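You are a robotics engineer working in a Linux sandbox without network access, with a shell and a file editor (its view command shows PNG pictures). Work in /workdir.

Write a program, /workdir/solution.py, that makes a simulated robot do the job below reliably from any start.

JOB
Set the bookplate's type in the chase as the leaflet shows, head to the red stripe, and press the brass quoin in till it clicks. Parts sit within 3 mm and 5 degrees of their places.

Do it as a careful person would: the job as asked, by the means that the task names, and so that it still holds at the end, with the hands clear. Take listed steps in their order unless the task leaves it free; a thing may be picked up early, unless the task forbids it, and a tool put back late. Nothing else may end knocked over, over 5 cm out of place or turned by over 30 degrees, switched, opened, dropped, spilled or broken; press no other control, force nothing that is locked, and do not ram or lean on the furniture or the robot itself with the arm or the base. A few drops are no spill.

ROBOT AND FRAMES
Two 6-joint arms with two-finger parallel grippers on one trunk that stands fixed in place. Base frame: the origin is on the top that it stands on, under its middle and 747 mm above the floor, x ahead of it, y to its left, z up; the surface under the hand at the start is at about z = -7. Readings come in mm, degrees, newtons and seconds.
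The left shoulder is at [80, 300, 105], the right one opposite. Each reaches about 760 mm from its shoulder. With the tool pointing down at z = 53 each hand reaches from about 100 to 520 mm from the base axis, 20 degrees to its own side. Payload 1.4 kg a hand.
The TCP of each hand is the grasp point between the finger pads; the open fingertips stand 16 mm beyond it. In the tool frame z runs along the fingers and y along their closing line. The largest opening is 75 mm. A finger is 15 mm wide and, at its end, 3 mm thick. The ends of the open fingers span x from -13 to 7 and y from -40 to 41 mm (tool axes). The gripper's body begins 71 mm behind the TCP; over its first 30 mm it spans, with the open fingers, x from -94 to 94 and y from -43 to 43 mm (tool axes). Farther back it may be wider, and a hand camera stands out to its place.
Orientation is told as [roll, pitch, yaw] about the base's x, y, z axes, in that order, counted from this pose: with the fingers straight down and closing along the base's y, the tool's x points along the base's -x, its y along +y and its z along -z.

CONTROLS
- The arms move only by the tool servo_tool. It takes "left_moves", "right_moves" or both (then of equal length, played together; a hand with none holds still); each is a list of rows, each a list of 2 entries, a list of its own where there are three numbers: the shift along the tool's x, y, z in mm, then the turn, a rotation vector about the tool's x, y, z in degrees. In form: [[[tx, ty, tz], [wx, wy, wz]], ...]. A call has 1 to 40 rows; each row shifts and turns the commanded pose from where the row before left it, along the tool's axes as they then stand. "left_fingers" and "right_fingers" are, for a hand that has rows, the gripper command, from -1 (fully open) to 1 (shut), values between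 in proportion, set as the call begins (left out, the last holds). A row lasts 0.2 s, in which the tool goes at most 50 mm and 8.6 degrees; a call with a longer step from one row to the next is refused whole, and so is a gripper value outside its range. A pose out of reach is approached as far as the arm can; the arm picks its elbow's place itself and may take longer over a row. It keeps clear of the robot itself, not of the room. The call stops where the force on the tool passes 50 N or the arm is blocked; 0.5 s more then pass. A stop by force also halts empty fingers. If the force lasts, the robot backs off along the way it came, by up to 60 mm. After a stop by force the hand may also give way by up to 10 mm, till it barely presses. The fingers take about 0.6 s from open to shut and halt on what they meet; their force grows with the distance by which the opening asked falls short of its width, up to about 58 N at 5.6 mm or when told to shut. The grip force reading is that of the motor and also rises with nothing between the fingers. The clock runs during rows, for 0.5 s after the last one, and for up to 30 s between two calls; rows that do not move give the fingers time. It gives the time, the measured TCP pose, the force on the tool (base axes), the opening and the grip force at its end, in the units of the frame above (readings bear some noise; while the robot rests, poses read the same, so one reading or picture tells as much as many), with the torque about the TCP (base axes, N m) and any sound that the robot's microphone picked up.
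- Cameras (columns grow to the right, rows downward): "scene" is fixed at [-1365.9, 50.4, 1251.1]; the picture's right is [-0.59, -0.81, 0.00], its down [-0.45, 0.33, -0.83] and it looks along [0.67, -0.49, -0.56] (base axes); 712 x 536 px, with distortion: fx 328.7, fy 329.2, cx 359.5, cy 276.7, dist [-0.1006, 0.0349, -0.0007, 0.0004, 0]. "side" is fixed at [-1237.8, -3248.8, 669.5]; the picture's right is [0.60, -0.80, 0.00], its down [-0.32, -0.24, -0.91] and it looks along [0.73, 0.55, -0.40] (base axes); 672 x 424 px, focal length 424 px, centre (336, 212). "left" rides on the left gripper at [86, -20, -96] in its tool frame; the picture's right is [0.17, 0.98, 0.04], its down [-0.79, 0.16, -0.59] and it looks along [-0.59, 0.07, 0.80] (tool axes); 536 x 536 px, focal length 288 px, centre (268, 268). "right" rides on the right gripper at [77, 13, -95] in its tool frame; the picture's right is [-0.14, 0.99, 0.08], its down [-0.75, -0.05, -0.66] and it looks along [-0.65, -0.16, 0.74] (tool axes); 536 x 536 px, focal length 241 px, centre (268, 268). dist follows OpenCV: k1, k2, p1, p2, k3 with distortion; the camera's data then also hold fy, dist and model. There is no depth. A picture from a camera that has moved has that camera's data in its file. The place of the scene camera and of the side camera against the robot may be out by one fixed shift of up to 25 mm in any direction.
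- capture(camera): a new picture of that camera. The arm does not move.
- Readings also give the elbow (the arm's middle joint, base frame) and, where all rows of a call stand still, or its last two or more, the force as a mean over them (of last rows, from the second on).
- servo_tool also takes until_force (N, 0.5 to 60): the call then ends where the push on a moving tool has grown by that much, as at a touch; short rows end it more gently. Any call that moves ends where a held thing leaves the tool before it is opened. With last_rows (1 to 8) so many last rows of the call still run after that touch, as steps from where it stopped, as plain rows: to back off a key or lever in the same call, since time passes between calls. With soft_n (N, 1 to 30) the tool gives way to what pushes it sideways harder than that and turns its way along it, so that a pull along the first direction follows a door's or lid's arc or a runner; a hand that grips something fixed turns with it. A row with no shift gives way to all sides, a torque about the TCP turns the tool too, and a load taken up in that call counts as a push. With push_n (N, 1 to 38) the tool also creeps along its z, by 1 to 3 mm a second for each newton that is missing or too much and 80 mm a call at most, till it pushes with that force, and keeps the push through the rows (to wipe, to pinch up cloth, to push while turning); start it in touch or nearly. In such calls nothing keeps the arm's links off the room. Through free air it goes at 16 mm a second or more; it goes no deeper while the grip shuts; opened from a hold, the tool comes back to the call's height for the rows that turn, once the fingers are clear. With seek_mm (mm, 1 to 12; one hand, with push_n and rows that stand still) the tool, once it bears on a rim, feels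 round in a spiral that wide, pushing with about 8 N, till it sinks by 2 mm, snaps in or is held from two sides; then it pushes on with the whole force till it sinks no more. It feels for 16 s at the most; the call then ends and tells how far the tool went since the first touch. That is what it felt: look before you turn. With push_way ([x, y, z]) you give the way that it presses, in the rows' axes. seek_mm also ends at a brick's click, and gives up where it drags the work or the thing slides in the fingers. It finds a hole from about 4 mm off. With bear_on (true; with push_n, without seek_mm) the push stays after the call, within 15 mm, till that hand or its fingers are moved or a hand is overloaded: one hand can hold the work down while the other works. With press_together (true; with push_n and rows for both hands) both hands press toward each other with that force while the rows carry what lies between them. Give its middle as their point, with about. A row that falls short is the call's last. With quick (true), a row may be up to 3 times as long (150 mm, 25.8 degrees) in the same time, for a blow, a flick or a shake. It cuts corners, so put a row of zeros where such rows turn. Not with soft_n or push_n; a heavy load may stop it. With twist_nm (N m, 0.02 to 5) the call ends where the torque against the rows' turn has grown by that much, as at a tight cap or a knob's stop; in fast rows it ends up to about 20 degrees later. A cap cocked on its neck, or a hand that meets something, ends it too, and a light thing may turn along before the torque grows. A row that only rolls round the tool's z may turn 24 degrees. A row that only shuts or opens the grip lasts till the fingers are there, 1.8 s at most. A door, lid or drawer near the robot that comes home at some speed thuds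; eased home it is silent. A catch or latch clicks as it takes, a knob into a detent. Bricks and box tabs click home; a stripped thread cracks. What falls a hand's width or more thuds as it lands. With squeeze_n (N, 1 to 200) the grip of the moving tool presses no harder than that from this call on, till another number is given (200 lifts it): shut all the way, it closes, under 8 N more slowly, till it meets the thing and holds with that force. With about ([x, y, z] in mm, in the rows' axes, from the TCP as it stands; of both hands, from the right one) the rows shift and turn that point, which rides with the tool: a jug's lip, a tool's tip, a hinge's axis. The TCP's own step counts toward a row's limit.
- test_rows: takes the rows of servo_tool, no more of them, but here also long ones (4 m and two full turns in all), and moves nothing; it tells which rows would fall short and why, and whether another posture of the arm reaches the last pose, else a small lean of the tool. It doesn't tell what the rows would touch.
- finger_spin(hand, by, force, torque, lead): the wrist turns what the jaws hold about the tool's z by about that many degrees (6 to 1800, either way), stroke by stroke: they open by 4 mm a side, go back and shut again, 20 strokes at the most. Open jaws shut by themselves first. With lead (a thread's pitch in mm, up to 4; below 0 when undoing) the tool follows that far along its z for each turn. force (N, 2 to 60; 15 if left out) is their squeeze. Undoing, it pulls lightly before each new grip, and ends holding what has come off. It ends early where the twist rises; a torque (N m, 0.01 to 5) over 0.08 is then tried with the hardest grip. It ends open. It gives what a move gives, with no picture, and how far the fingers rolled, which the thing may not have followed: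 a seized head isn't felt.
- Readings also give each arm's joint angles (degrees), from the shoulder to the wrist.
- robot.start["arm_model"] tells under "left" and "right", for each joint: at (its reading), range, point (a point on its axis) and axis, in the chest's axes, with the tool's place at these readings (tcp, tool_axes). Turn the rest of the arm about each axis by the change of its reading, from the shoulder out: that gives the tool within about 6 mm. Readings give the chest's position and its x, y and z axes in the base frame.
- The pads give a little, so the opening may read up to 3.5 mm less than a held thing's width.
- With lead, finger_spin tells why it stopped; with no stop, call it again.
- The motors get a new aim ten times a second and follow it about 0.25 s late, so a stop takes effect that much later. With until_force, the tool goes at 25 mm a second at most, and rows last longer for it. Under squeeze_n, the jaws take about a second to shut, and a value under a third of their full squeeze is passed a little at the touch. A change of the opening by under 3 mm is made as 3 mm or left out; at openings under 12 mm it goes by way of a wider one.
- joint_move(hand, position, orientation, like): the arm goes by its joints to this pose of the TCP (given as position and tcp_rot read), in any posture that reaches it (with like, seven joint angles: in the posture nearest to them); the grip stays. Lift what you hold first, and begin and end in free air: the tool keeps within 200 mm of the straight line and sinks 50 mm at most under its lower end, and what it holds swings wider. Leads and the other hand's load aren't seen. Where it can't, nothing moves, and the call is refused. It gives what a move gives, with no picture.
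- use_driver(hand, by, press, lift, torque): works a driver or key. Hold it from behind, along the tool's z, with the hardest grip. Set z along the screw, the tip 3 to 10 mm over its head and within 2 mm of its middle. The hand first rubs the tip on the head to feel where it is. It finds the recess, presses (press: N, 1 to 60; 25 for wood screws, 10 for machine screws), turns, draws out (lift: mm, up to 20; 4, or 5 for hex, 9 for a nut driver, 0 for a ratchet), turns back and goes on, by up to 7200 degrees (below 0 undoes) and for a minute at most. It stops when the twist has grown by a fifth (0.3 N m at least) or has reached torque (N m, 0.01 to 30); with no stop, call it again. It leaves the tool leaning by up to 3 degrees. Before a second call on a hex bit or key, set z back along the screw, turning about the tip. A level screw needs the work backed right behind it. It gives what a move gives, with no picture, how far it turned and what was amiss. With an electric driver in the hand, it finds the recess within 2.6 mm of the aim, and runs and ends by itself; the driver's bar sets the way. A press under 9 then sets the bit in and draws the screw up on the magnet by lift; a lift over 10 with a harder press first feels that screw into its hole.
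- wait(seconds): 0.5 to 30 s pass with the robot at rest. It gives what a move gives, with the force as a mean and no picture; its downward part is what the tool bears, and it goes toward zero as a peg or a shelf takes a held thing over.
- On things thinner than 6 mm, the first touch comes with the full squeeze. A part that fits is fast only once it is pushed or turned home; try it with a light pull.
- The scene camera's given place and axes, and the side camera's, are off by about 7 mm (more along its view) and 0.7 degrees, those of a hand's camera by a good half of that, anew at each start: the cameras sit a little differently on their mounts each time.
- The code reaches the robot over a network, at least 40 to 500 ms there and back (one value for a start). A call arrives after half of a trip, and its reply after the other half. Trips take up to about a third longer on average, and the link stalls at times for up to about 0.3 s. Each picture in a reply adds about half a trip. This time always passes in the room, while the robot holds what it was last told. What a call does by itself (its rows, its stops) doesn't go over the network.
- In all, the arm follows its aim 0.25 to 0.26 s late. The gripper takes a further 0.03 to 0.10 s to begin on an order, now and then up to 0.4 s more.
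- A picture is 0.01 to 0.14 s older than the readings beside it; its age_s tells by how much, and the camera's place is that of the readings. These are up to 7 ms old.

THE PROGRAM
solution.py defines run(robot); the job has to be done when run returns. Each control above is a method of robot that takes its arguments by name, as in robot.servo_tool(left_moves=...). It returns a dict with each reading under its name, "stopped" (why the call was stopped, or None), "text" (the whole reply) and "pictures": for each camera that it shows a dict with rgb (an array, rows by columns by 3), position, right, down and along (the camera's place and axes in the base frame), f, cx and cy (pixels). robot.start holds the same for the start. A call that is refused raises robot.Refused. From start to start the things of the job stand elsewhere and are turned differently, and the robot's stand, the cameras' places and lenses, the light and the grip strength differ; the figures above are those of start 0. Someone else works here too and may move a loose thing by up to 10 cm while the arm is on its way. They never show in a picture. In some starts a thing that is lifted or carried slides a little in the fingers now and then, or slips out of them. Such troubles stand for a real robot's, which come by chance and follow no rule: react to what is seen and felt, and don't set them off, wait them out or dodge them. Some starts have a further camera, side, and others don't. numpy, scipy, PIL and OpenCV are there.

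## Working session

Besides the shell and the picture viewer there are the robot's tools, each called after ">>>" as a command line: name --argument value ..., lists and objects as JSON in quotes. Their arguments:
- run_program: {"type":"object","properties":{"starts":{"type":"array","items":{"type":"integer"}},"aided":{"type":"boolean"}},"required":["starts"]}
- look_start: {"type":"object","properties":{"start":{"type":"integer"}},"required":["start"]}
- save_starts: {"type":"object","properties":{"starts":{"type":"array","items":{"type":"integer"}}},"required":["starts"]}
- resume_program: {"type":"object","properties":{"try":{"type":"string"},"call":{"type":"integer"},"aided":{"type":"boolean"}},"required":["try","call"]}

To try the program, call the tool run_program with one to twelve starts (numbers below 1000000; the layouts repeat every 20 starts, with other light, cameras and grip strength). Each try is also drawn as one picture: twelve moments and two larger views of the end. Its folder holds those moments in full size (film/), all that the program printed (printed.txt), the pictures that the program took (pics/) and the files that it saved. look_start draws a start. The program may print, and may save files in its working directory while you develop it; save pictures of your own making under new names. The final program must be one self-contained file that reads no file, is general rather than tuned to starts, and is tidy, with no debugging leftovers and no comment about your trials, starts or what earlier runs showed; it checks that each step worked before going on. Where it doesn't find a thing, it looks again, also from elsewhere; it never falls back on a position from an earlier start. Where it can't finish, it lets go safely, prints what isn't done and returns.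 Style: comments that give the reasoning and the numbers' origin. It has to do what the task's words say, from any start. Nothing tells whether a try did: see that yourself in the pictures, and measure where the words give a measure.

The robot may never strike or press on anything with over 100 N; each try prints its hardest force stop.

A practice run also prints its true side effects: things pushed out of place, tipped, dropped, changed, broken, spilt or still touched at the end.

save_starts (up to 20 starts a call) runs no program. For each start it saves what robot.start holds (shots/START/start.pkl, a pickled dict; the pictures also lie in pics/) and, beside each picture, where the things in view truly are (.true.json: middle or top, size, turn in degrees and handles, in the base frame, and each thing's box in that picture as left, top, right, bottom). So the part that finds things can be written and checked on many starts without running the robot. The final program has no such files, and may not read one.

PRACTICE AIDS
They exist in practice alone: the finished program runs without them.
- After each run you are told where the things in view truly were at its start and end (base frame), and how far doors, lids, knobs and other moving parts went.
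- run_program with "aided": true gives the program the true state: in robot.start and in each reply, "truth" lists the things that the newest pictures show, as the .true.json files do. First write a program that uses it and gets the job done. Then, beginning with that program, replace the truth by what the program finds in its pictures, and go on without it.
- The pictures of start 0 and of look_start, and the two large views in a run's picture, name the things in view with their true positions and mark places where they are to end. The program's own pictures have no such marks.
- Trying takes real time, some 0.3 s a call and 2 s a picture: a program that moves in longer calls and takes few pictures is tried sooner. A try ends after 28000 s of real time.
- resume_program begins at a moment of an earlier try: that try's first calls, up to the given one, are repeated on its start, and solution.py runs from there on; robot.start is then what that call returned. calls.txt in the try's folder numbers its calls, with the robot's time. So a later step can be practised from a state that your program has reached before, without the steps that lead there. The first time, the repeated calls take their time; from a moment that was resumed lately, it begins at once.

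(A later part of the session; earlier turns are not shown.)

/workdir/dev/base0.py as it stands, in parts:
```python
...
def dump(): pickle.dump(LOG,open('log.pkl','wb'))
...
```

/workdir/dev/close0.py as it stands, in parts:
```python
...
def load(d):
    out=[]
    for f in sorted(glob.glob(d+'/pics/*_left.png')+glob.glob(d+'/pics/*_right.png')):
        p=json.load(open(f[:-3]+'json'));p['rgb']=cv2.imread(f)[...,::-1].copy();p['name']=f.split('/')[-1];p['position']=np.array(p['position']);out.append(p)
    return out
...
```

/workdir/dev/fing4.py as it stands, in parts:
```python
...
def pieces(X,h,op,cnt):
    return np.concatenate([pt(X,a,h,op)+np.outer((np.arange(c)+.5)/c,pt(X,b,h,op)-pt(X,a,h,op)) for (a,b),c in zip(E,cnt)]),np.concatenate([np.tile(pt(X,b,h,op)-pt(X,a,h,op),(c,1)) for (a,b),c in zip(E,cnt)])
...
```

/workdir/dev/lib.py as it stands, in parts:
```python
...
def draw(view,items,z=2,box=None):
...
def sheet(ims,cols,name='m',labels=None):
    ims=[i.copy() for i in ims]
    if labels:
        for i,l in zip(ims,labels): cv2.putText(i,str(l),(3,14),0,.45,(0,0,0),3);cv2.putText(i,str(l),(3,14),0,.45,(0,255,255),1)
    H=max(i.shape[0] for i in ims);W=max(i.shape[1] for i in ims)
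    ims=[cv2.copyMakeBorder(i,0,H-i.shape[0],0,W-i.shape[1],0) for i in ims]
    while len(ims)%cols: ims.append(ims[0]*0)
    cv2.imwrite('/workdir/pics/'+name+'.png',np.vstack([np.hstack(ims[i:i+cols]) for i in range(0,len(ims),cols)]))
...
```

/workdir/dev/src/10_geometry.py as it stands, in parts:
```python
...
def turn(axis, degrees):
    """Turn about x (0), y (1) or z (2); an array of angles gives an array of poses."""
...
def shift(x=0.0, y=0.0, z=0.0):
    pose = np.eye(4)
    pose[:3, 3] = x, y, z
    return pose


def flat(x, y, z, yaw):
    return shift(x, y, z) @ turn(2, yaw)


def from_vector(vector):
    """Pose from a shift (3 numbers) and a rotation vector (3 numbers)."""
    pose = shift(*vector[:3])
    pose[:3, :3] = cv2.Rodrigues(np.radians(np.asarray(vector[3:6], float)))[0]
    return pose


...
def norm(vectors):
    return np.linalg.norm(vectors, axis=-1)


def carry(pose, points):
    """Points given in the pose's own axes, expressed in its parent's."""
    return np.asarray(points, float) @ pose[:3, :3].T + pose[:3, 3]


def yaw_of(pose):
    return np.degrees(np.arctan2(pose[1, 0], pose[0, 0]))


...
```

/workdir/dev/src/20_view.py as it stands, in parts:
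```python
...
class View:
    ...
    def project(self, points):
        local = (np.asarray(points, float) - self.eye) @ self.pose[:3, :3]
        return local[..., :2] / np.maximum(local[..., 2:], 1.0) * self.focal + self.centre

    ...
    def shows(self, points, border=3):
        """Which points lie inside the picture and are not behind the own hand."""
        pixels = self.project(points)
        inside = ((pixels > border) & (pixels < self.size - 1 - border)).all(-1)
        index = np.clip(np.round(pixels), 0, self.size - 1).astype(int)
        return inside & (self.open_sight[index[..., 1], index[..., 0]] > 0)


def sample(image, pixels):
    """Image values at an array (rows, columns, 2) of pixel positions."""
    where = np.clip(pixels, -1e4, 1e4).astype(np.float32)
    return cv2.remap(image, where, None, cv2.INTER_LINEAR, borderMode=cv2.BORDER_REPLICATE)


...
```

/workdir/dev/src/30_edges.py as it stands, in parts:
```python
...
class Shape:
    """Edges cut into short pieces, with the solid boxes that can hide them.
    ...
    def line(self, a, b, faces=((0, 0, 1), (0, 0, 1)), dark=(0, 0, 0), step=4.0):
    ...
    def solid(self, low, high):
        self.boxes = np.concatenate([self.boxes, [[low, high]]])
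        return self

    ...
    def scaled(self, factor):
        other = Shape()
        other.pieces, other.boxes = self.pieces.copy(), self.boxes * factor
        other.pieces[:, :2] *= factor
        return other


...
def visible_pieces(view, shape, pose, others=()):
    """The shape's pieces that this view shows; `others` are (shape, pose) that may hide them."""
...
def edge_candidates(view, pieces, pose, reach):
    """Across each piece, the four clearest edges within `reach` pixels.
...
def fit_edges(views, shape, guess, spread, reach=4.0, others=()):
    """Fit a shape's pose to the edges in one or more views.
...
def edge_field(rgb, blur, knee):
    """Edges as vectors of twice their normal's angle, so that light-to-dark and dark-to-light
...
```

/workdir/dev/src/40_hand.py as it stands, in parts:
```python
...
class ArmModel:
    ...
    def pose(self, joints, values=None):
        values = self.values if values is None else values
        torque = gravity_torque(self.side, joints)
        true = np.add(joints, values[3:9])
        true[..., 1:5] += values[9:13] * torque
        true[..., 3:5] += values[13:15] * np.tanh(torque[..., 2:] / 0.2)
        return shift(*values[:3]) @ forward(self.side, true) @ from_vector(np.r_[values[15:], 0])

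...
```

View /workdir/pics/m.png

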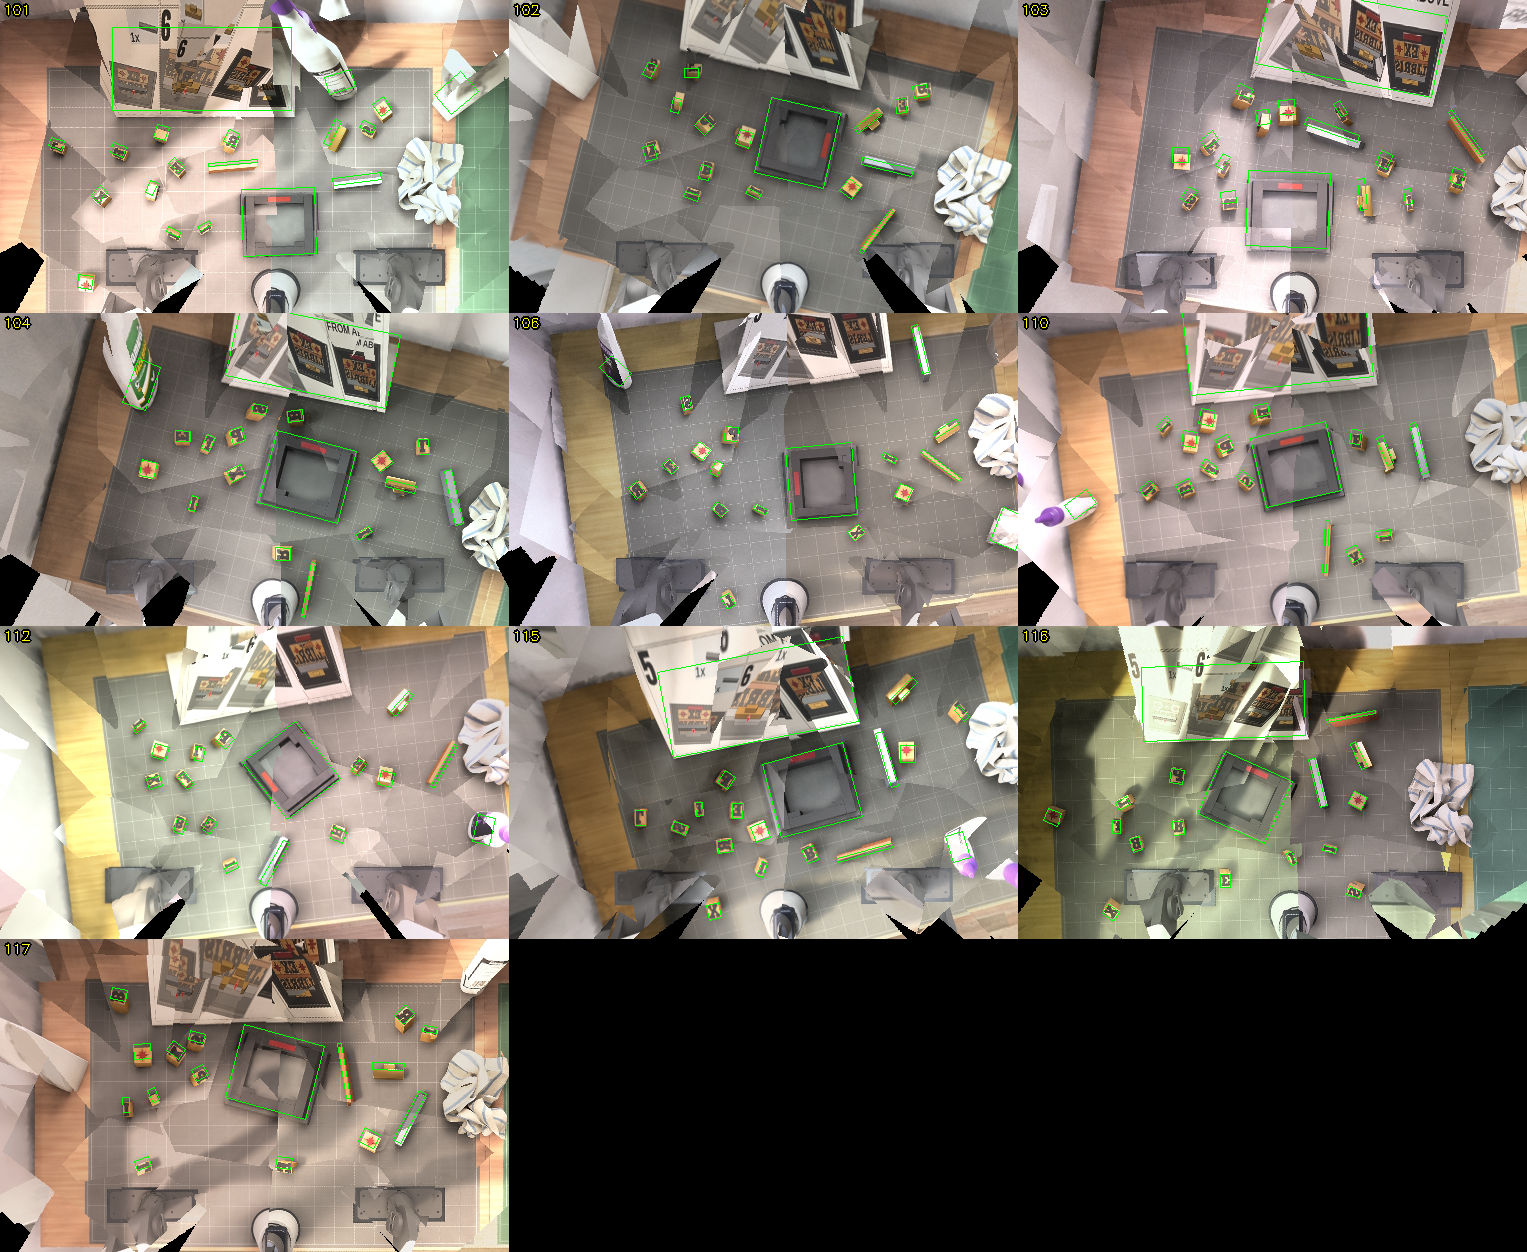

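```bash
cd /workdir/dev; cat >> lib.py <<'E'
def bundle(make,P0,inst,spread,its=6,psd=3.):
    "inst: list of dict(views,pose,scale); fits shared params"
    K=list(P0);p=dict(P0);k=len(K);spread=np.maximum(spread,1e-4)
    for it in range(its):
        sh=make(p);H=np.zeros((k,k));G=np.zeros(k);dP=[]
        for n in K:
            q=dict(p);q[n]+=1e-5;dP.append(make(q).pieces[:,0]-sh.pieces[:,0])
        for c in inst:
            f=fit_edges(c['views'],sh.scaled(c['scale']),c['pose'],spread,reach=5 if it<2 else 3);c['pose']=f.pose;c['scale']*=f.size;c['fit']=f
            T=c['pose']@np.diag([c['scale']]*3+[1]);M=np.diag(np.r_[np.zeros(k),1/spread**2]);b=np.zeros(k+7)
            if 's0' in c: M[-1,-1]+=1/.0015**2;b[-1]-=(c['scale']/c['s0']-1)/.0015**2
            for v in c['views']:
                P=visible_pieces(v,sh,T)
                if not len(P): continue
                idx=[np.argmin(norm((sh.pieces-x).reshape(-1,15))) for x in P]
                m,nr,off,cl=edge_candidates(v,P,T,4);w=cl*np.exp(-.5*(off/(1.8 if it<2 else .7))**2);w/=w.sum(1,keepdims=True)+.25
                r=(w*off).sum(1)/(w.sum(1)+1e-9);w=w.sum(1)/.5**2
                J=np.array([((v.project(carry(T,P[:,0]+d[idx]))-m)*nr).sum(1)*1e5 for d in dP]+[((v.project(carry(T@from_vector(u*1e-5),P[:,0]*(1+u[6]*1e-5)))-m)*nr).sum(1)*1e5 for u in np.eye(7)]).T
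                M+=(J.T*w)@J;b+=J.T@(w*r)
            X=M[:k,k:]@inv(M[k:,k:]);H+=M[:k,:k]-X@M[k:,:k];G+=b[:k]-X@b[k:]
        pr=np.full(k,1/psd**2);d=np.linalg.solve(H+np.diag(pr),G-pr*np.array([p[n]-P0[n] for n in K]))
        for n,x in zip(K,d):p[n]+=x
    print({n:round(float(x),2) for n,x in p.items()},np.array([c['fit'].score for c in inst]));return p
def wide(views,sh,pose,r=15,a=3):
    P=[(v,visible_pieces(v,sh,pose)) for v in views];D=np.array(list(itertools.product(np.arange(-r,r+1.),np.arange(-r,r+1.),[0])));best=(-9e9,)
    F=[edge_field(v.rgb,1.,.04) for v in views]
    for y in np.arange(-a,a+1.):
        T=shift(*pose[:3,3])@turn(2,y)@shift(*-pose[:3,3])@pose;sc=0
        for (v,p),f in zip(P,F):
            if not len(p): continue
            m=carry(T,p[:,0]);t=v.project(carry(T,p[:,0]+p[:,1]))-v.project(m);an=2*np.arctan2(t[:,0],-t[:,1]);sc=sc+(sample(f,v.project(m+D[:,None]))*np.c_[np.cos(an),np.sin(an)]).sum((1,2))
        if np.max(sc)>best[0]: best=(np.max(sc),shift(*D[np.argmax(sc)])@T)
    return best[1]
E
cat > chase0.py <<'E'
from lib import *
D=pickle.load(open('surv.pkl','rb'))
P0=dict(PW=94.1,PL=86.1,ph=6.1,FW=86.1,FL=78.1,H=23.5,iw=63.8,head=56.1,foot=56.1,sh=41.1,pk=35.6,shh=23.5,sw=27.1,s0=61.1,s1=73.1)
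def make(p):
    s=Shape();U=(0,0,1);H=p['H'];ph=p['ph']
    s.box((-p['PW'],-p['PL'],0),(p['PW'],p['PL'],ph),6);s.box((-p['FW'],-p['FL'],ph),(p['FW'],p['FL'],H),6);s.boxes=s.boxes[:1]
    iw,hd,ft,sh,pk=p['iw'],p['head'],-p['foot'],-p['sh'],p['pk']
    def wall(a,b,z,low=True):
        n=np.r_[-(b[1]-a[1]),b[0]-a[0],0];n=n/norm(n);s.line((*a,z),(*b,z),(U,n),step=6)
        if low: s.line((*a,ph),(*b,ph),(n,n),step=6)
    wall((iw,sh),(iw,hd),H);wall((iw,hd),(-iw,hd),H);wall((-iw,hd),(-iw,sh),H);wall((-pk,ft),(pk,ft),H)
    wall((-iw,sh),(-pk,sh),p['shh']);wall((-pk,sh),(-pk,ft),p['shh']);wall((pk,ft),(pk,sh),p['shh']);wall((pk,sh),(iw,sh),p['shh'])
    s.solid((-p['FW'],hd,0),(p['FW'],p['FL'],H)).solid((-p['FW'],-p['FL'],0),(p['FW'],ft,H)).solid((-p['FW'],-p['FL'],0),(-iw,p['FL'],H)).solid((iw,-p['FL'],0),(p['FW'],p['FL'],H)).solid((-iw-1,ft-1,0),(-pk,sh,p['shh'])).solid((pk,ft-1,0),(iw+1,sh,p['shh']))
    c=[(p['sw'],p['s0'],H),(p['sw'],p['s1'],H),(-p['sw'],p['s1'],H),(-p['sw'],p['s0'],H)]
    for i in range(4): s.line(c[i-1],c[i],step=6)
    return s
I=[]
for s,(arms,S,T) in D.items():
    t=[x for x in T if 'chase' in x['name']][0];sc=(t['size'][0]+t['size'][1])/360;pose=flat(*t['centre'][:2],0,t['yaw'])
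    V=[v for V in S for v in V if v.on_grid and len(visible_pieces(v,make(P0),pose))>150 and norm(v.eye-pose[:3,3])<450]
    I.append(dict(views=V,pose=wide(V,make(P0).scaled(sc),pose),scale=sc,s0=sc,s=s,t=t))
p=bundle(make,P0,I,np.array([3,3,0,0,0,2,.02]),8)
for c in I: print(c['s'],c['t']['size'],round(c['scale']/c['s0'],4),c['pose'][:2,3]-c['t']['centre'][:2],round(yaw_of(c['pose'])-c['t']['yaw'],1))
ims=[]
for c in I[:6]:
    v=min(c['views'],key=lambda v:norm(v.eye-c['pose'][:3,3])/len(visible_pieces(v,make(p),c['pose'])));ims.append(draw(v,[(make(p).scaled(c['scale']),c['pose'])],2,(v.project(c['pose'][:3,3]),130)))
sheet(ims,3);pickle.dump({c['s']:(c['pose'],c['scale']) for c in I},open('chases.pkl','wb'))
E
time python3 chase0.py
```

```text
Traceback (most recent call last):
  File "/workdir/dev/chase0.py", line 22, in <module>
    p=bundle(make,P0,I,np.array([3,3,0,0,0,2,.02]),8)
  File "/workdir/dev/lib.py", line 56, in bundle
    q=dict(p);q[n]+=1e-5;dP.append(make(q).pieces[:,0]-sh.pieces[:,0])
                                   ~~~~~~~~~~~~~~~~~~~^~~~~~~~~~~~~~~
ValueError: operands could not be broadcast together with shapes (660,3) (656,3) 

real	0m7.758s
user	0m7.262s
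sys	0m1.026s
```

View /workdir/pics/m.png

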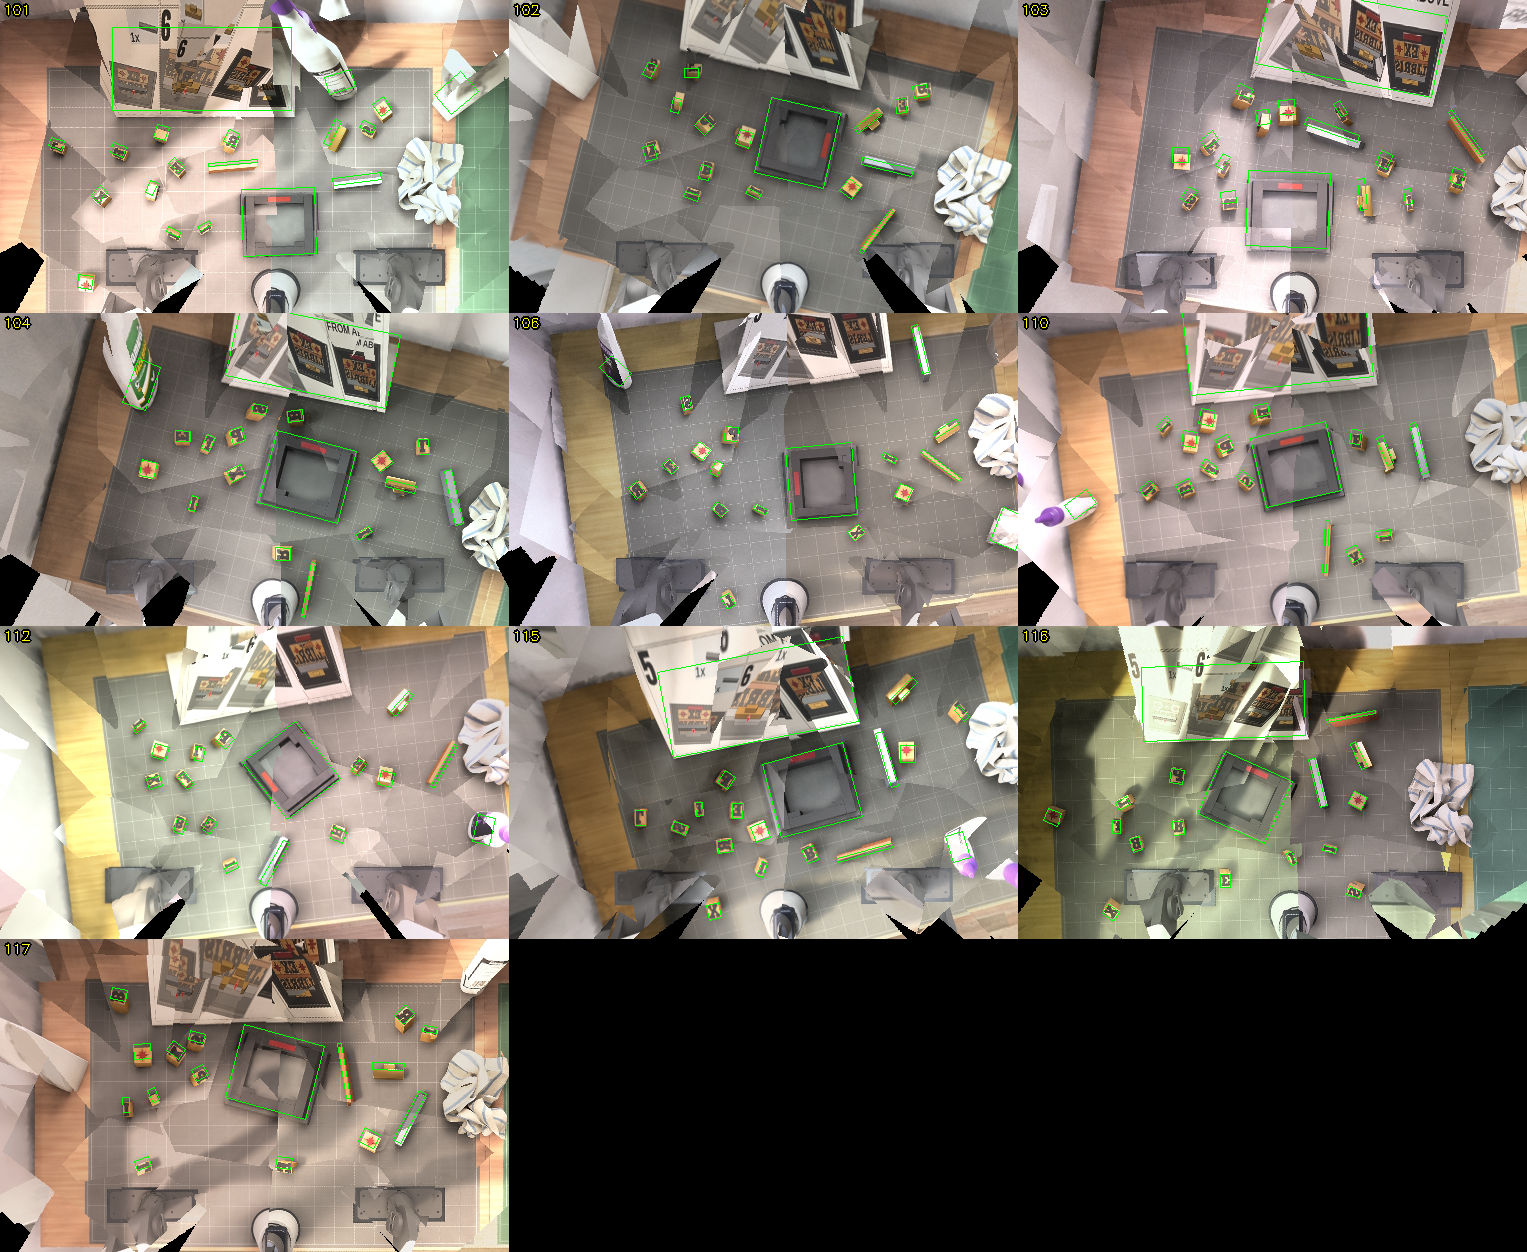

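```bash
cd /workdir/dev; rm -f ../pics/m.png; sed -i 's/step=6)/step=6.037)/g; s/,6);/,6.037);/g' chase0.py; time python3 chase0.py
```

```text
{'PW': 93.74, 'PL': 85.85, 'ph': 10.56, 'FW': 85.57, 'FL': 77.66, 'H': 22.47, 'iw': 64.11, 'head': 56.16, 'foot': 56.14, 'sh': 44.0, 'pk': 36.29, 'shh': 22.3, 'sw': 30.34, 's0': 60.85, 's1': 73.39} [0.78 0.67 0.79 0.7  0.79 0.77 0.78 0.66 0.72 0.74]
101 [175.0, 160.0, 22.0] 1.0003 [-7.78 -0.88] -0.5
102 [184.0, 169.0, 23.0] 1.0012 [ 8.99 -4.5 ] -1.0
103 [198.0, 181.0, 25.0] 0.9992 [-14.29  -2.1 ] 0.2
104 [196.0, 179.0, 25.0] 1.0018 [1.02 2.16] 0.3
106 [174.0, 159.0, 22.0] 0.9993 [ 0.8  -2.44] -0.6
110 [186.0, 170.0, 23.0] 0.999 [-8.29 -3.68] -0.4
112 [175.0, 160.0, 22.0] 0.9978 [11.06  4.95] 0.0
115 [200.0, 183.0, 25.0] 0.9998 [6.8  4.96] 0.2
116 [176.0, 162.0, 22.0] 1.0006 [ 4.3  -0.52] -0.2
117 [199.0, 182.0, 25.0] 1.0019 [-7.45  0.78] -0.0
real	0m15.303s
user	0m14.893s
sys	0m0.908s
```

View /workdir/pics/m.png

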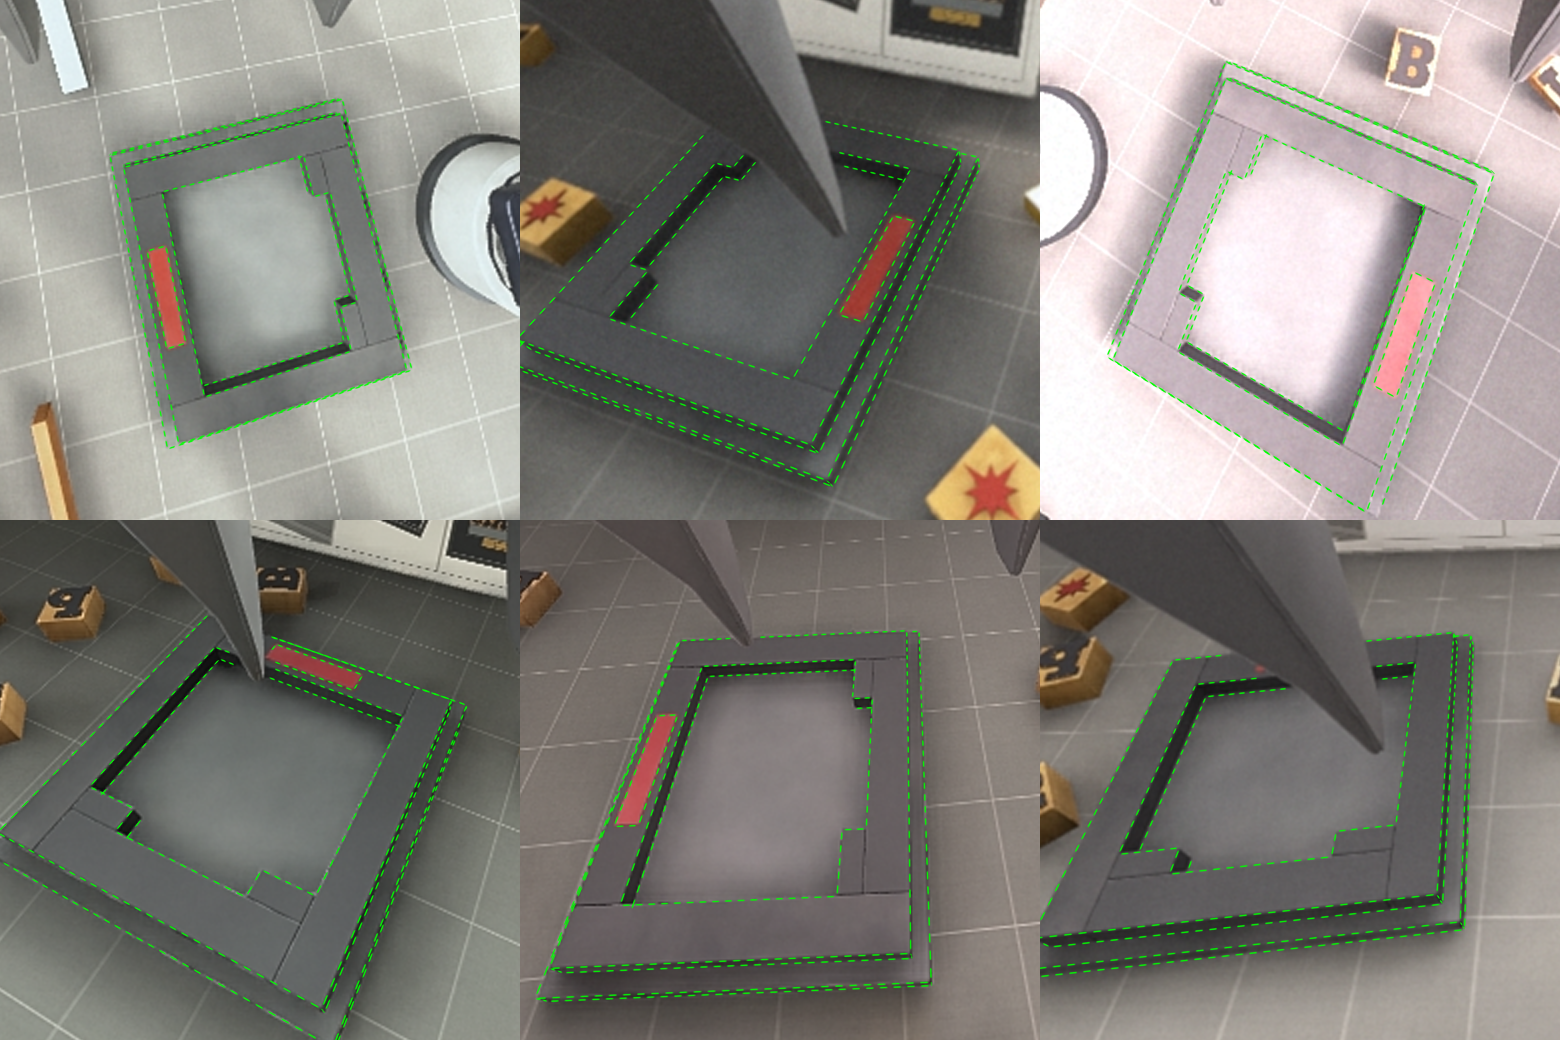

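```bash
cd /workdir/dev; rm -f ../pics/m.png; cat > t7.py <<'E'
from lib import *
ims=[]
for f in sorted(_g.glob('/workdir/runs/007_start9/pics/*_left.png'))[9:29:2]+sorted(_g.glob('/workdir/runs/007_start9/pics/*_right.png'))[10:21:2] if 0 else []: pass
import glob
F=sorted(glob.glob('/workdir/runs/007_start9/pics/*_left.png'))[10:30:3]+sorted(glob.glob('/workdir/runs/007_start9/pics/*_right.png'))[12:21:2]
for f in F:
    im=cv2.imread(f);w=cv2.GaussianBlur((hue(im[...,::-1]).sum(2)>.5).astype(np.float32),(0,0),25);w[330:]=0
    y,x=np.clip(np.unravel_index(w.argmax(),w.shape),62,536-62);ims.append(cv2.resize(im[y-62:y+62,x-62:x+62],None,fx=3,fy=3,interpolation=cv2.INTER_CUBIC)[::-1,::-1])
sheet(ims,4,labels=[f[-13:] for f in F])
E
sed -i '3d' t7.py; python3 t7.py && ls ../pics/m.png
```

```text
../pics/m.png
```

View /workdir/pics/m.png

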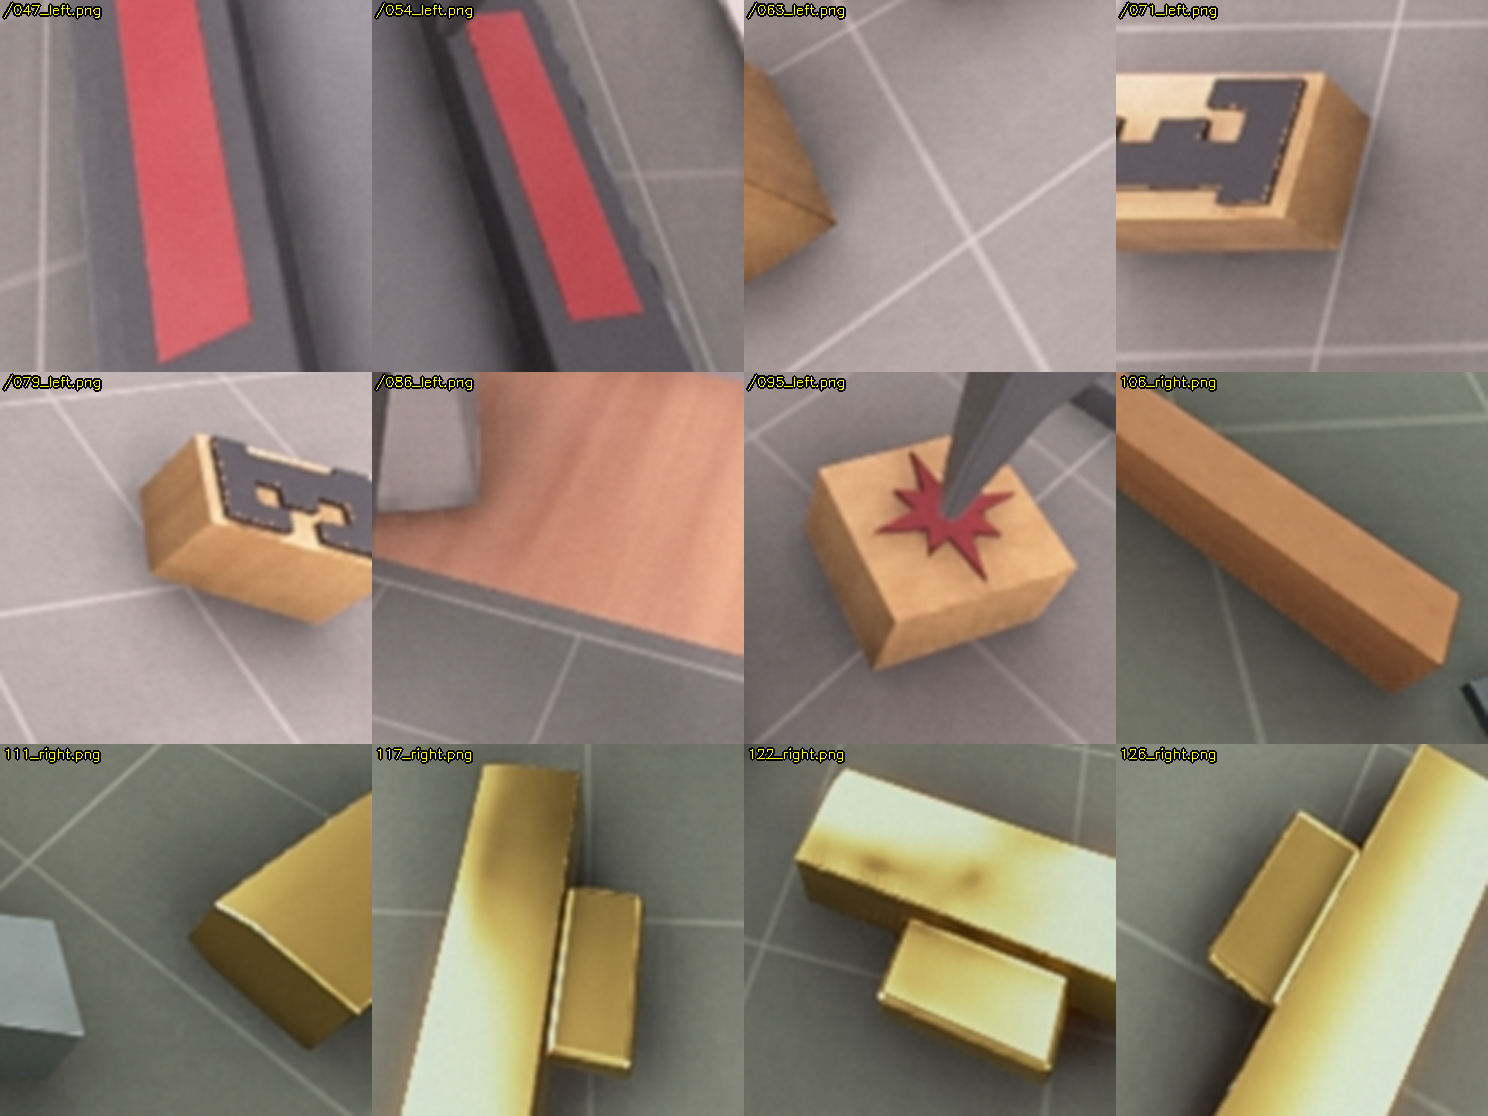

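```bash
cd /workdir/dev; rm -f ../pics/m.png; cat > parts0.py <<'E'
from lib import *
D=pickle.load(open('surv.pkl','rb'));CH=pickle.load(open('chases.pkl','rb'))
W={'star':37.5,'e':24,'x':27,'l':22.6,'i':14,'b':25.6,'r':28.5,'s':21,'f':20,'p':30}
def box(p): return Shape().box((-p['w']/2,-p['l']/2,0),(p['w']/2,p['l']/2,p['h']),3.037)
def instances(name,mk):
    I=[]
    for s,(arms,S,T) in D.items():
        c=[x for x in T if 'chase' in x['name']][0];M=CH[s][0]@inv(flat(*c['centre'][:2],0,c['yaw']))
        for t in T:
            if name not in t['name'] or (t['tilt']>20 and name!='quoin'): continue
            pose=M@flat(*t['centre'][:2],0,t['yaw']);V=[v for V in S for v in V if v.on_grid and v.shows(carry(pose,mk.pieces[:,0])).mean()>.97 and norm(v.eye-pose[:3,3])<430 and v.eye[2]>.7*norm(v.eye-pose[:3,3])]
            if not V: continue
            if name=='quoin': pose=max((wide(V,mk.scaled(CH[s][1]),pose@turn(2,a),6,1) for a in(0,180)),key=lambda p:fit_edges(V,mk.scaled(CH[s][1]),p,[2,2,0,0,0,2,0]).score)
            I.append(dict(views=V,pose=wide(V,mk.scaled(CH[s][1]),pose,5,0),scale=CH[s][1],s=s,t=t))
    return I
if __name__=='__main__':
  ims=[];G={}
  for n,w in W.items():
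    name='star' if n=='star' else f' {n} ';P0=dict(w=w,l=34.,h=21.5);I=instances(name,box(P0))
    print(n,np.mean([np.array(c['t']['size'])/c['scale'] for c in I],0),np.std([np.array(c['t']['size'])/c['scale'] for c in I],0),end=' ')
    if n in 'fp':
        print([c['t']['size'] for c in I])
        for c in I:
            z=c['t']['size'];c['p']=dict(w=z[0],l=z[1],h=z[2]-1.5);c['pose']=fit_edges(c['views'],box(c['p']),c['pose'],[2,2,0,0,0,1,0]).pose;c['S']=np.array([z[0]/w,z[1]/34,(z[2]-.5)/22.5])
    else:
        p=bundle(box,P0,I,np.array([2,2,0,0,0,1,0]),5)
        for c in I:c['S']=c['scale']
    g=(np.arange(400)+.5)*.1-20;X,Y=np.meshgrid(g,-g);acc=0;ws=0
    for c in I:
        for v in c['views']:
            im=cv2.remap(v.rgb,v.project(carry(c['pose'],np.dstack([X,Y,0*X+22.3])*c['S'])).astype(np.float32),None,cv2.INTER_LANCZOS4)[...,1].astype(float);m=(abs(X)<w/2-.5)&(abs(Y)<16.5)
            lo,hi=np.percentile(im[m],[8,92]);k=(v.focal/norm(v.eye-c['pose'][:3,3]))**6*(v.eye[2]/norm(v.eye-c['pose'][:3,3]))**6;acc=acc+k*np.clip((im-lo)/(hi-lo),-.2,1.2);ws+=k
    G[n]=acc/ws;im=cv2.cvtColor(np.clip(G[n]*200+30,0,255).astype(np.uint8),cv2.COLOR_GRAY2BGR);im[::50,::5]=(0,0,255);im[::5,::50]=(0,0,255);ims.append(im[:,0 if n=='star' else 50:400 if n=='star' else 350])
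  pickle.dump(G,open('glyphs.pkl','wb'));cv2.imwrite('../pics/m.png',np.vstack([np.hstack(ims[:5])[:,100:],np.hstack(ims[5:])]))
  for name,l in(('reglet',9.),('furniture',17.)):
    P0=dict(w=126.,l=l,h=19.5);I=instances(name,box(P0));print(name,np.mean([np.array(c['t']['size'])/c['scale'] for c in I],0),end=' ');bundle(box,P0,I,np.array([2,2,0,0,0,1,0]),5)
E
time python3 parts0.py
```

```text
star [37.56 34.31 22.93] [0.21 0.28 0.34] {'w': 37.52, 'l': 34.21, 'h': 21.05} [0.9  0.91 0.83 0.93 0.87 0.87 0.9  0.81 0.86 0.81 0.75 0.72 0.68 0.87 0.84 0.77 0.84 0.87]
e [24.1  34.31 22.9 ] [0.35 0.26 0.33] {'w': 23.67, 'l': 32.54, 'h': 21.32} [0.61 0.61 0.7  0.63 0.71 0.65 0.65 0.6  0.65 0.58]
x [27.19 34.34 22.85] [0.26 0.26 0.3 ] {'w': 27.34, 'l': 32.6, 'h': 21.17} [0.73 0.65 0.7  0.69 0.67 0.69 0.61 0.7  0.69]
l [22.61 34.27 22.85] [0.21 0.25 0.3 ] {'w': 22.47, 'l': 32.7, 'h': 21.1} [0.78 0.73 0.71 0.66 0.55 0.64 0.6  0.72 0.69]
i [14.12 34.31 22.9 ] [0.15 0.26 0.33] {'w': 13.95, 'l': 33.59, 'h': 20.7} [0.54 0.57 0.59 0.56 0.75 0.69 0.63 0.67 0.62 0.65 0.59 0.58 0.62 0.52 0.67 0.57 0.71 0.65 0.64 0.59]
b [25.65 34.35 22.93] [0.22 0.25 0.34] {'w': 25.75, 'l': 33.19, 'h': 20.66} [0.74 0.63 0.66 0.68 0.71 0.53 0.53 0.64 0.66]
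r [28.56 34.31 22.9 ] [0.31 0.26 0.33] {'w': 28.7, 'l': 32.61, 'h': 21.13} [0.69 0.69 0.76 0.59 0.72 0.64 0.68 0.59 0.64 0.72]
s [21.18 34.27 22.85] [0.33 0.25 0.3 ] {'w': 20.89, 'l': 34.22, 'h': 20.89} [0.67 0.65 0.71 0.7  0.64 0.69 0.62 0.69 0.69]
f [19.87 34.52 23.35] [1.9  2.81 1.85] [[19.0, 34.0, 24.0], [21.0, 37.0, 25.0], [21.0, 36.0, 23.0], [21.0, 36.0, 23.0], [18.0, 32.0, 21.0], [19.0, 32.0, 24.0]]
p [30.09 34.02 23.17] [1.77 2.2  1.89] [[31.0, 35.0, 25.0], [30.0, 34.0, 22.0], [29.0, 33.0, 24.0], [31.0, 35.0, 22.0], [28.0, 32.0, 22.0], [31.0, 35.0, 23.0], [30.0, 34.0, 23.0], [28.0, 31.0, 22.0]]
reglet [126.2    8.96  20.19] {'w': 125.68, 'l': 9.02, 'h': 19.53} [0.88 0.77 0.96 0.95 0.89 0.79 0.86 0.77 0.93 0.88]
furniture [126.16  17.14  20.15] {'w': 125.86, 'l': 17.23, 'h': 19.42} [0.94 0.81 0.92 0.83 0.82 0.76 0.74 0.81 0.81]
real	0m19.185s
user	0m19.390s
sys	0m1.644s
```

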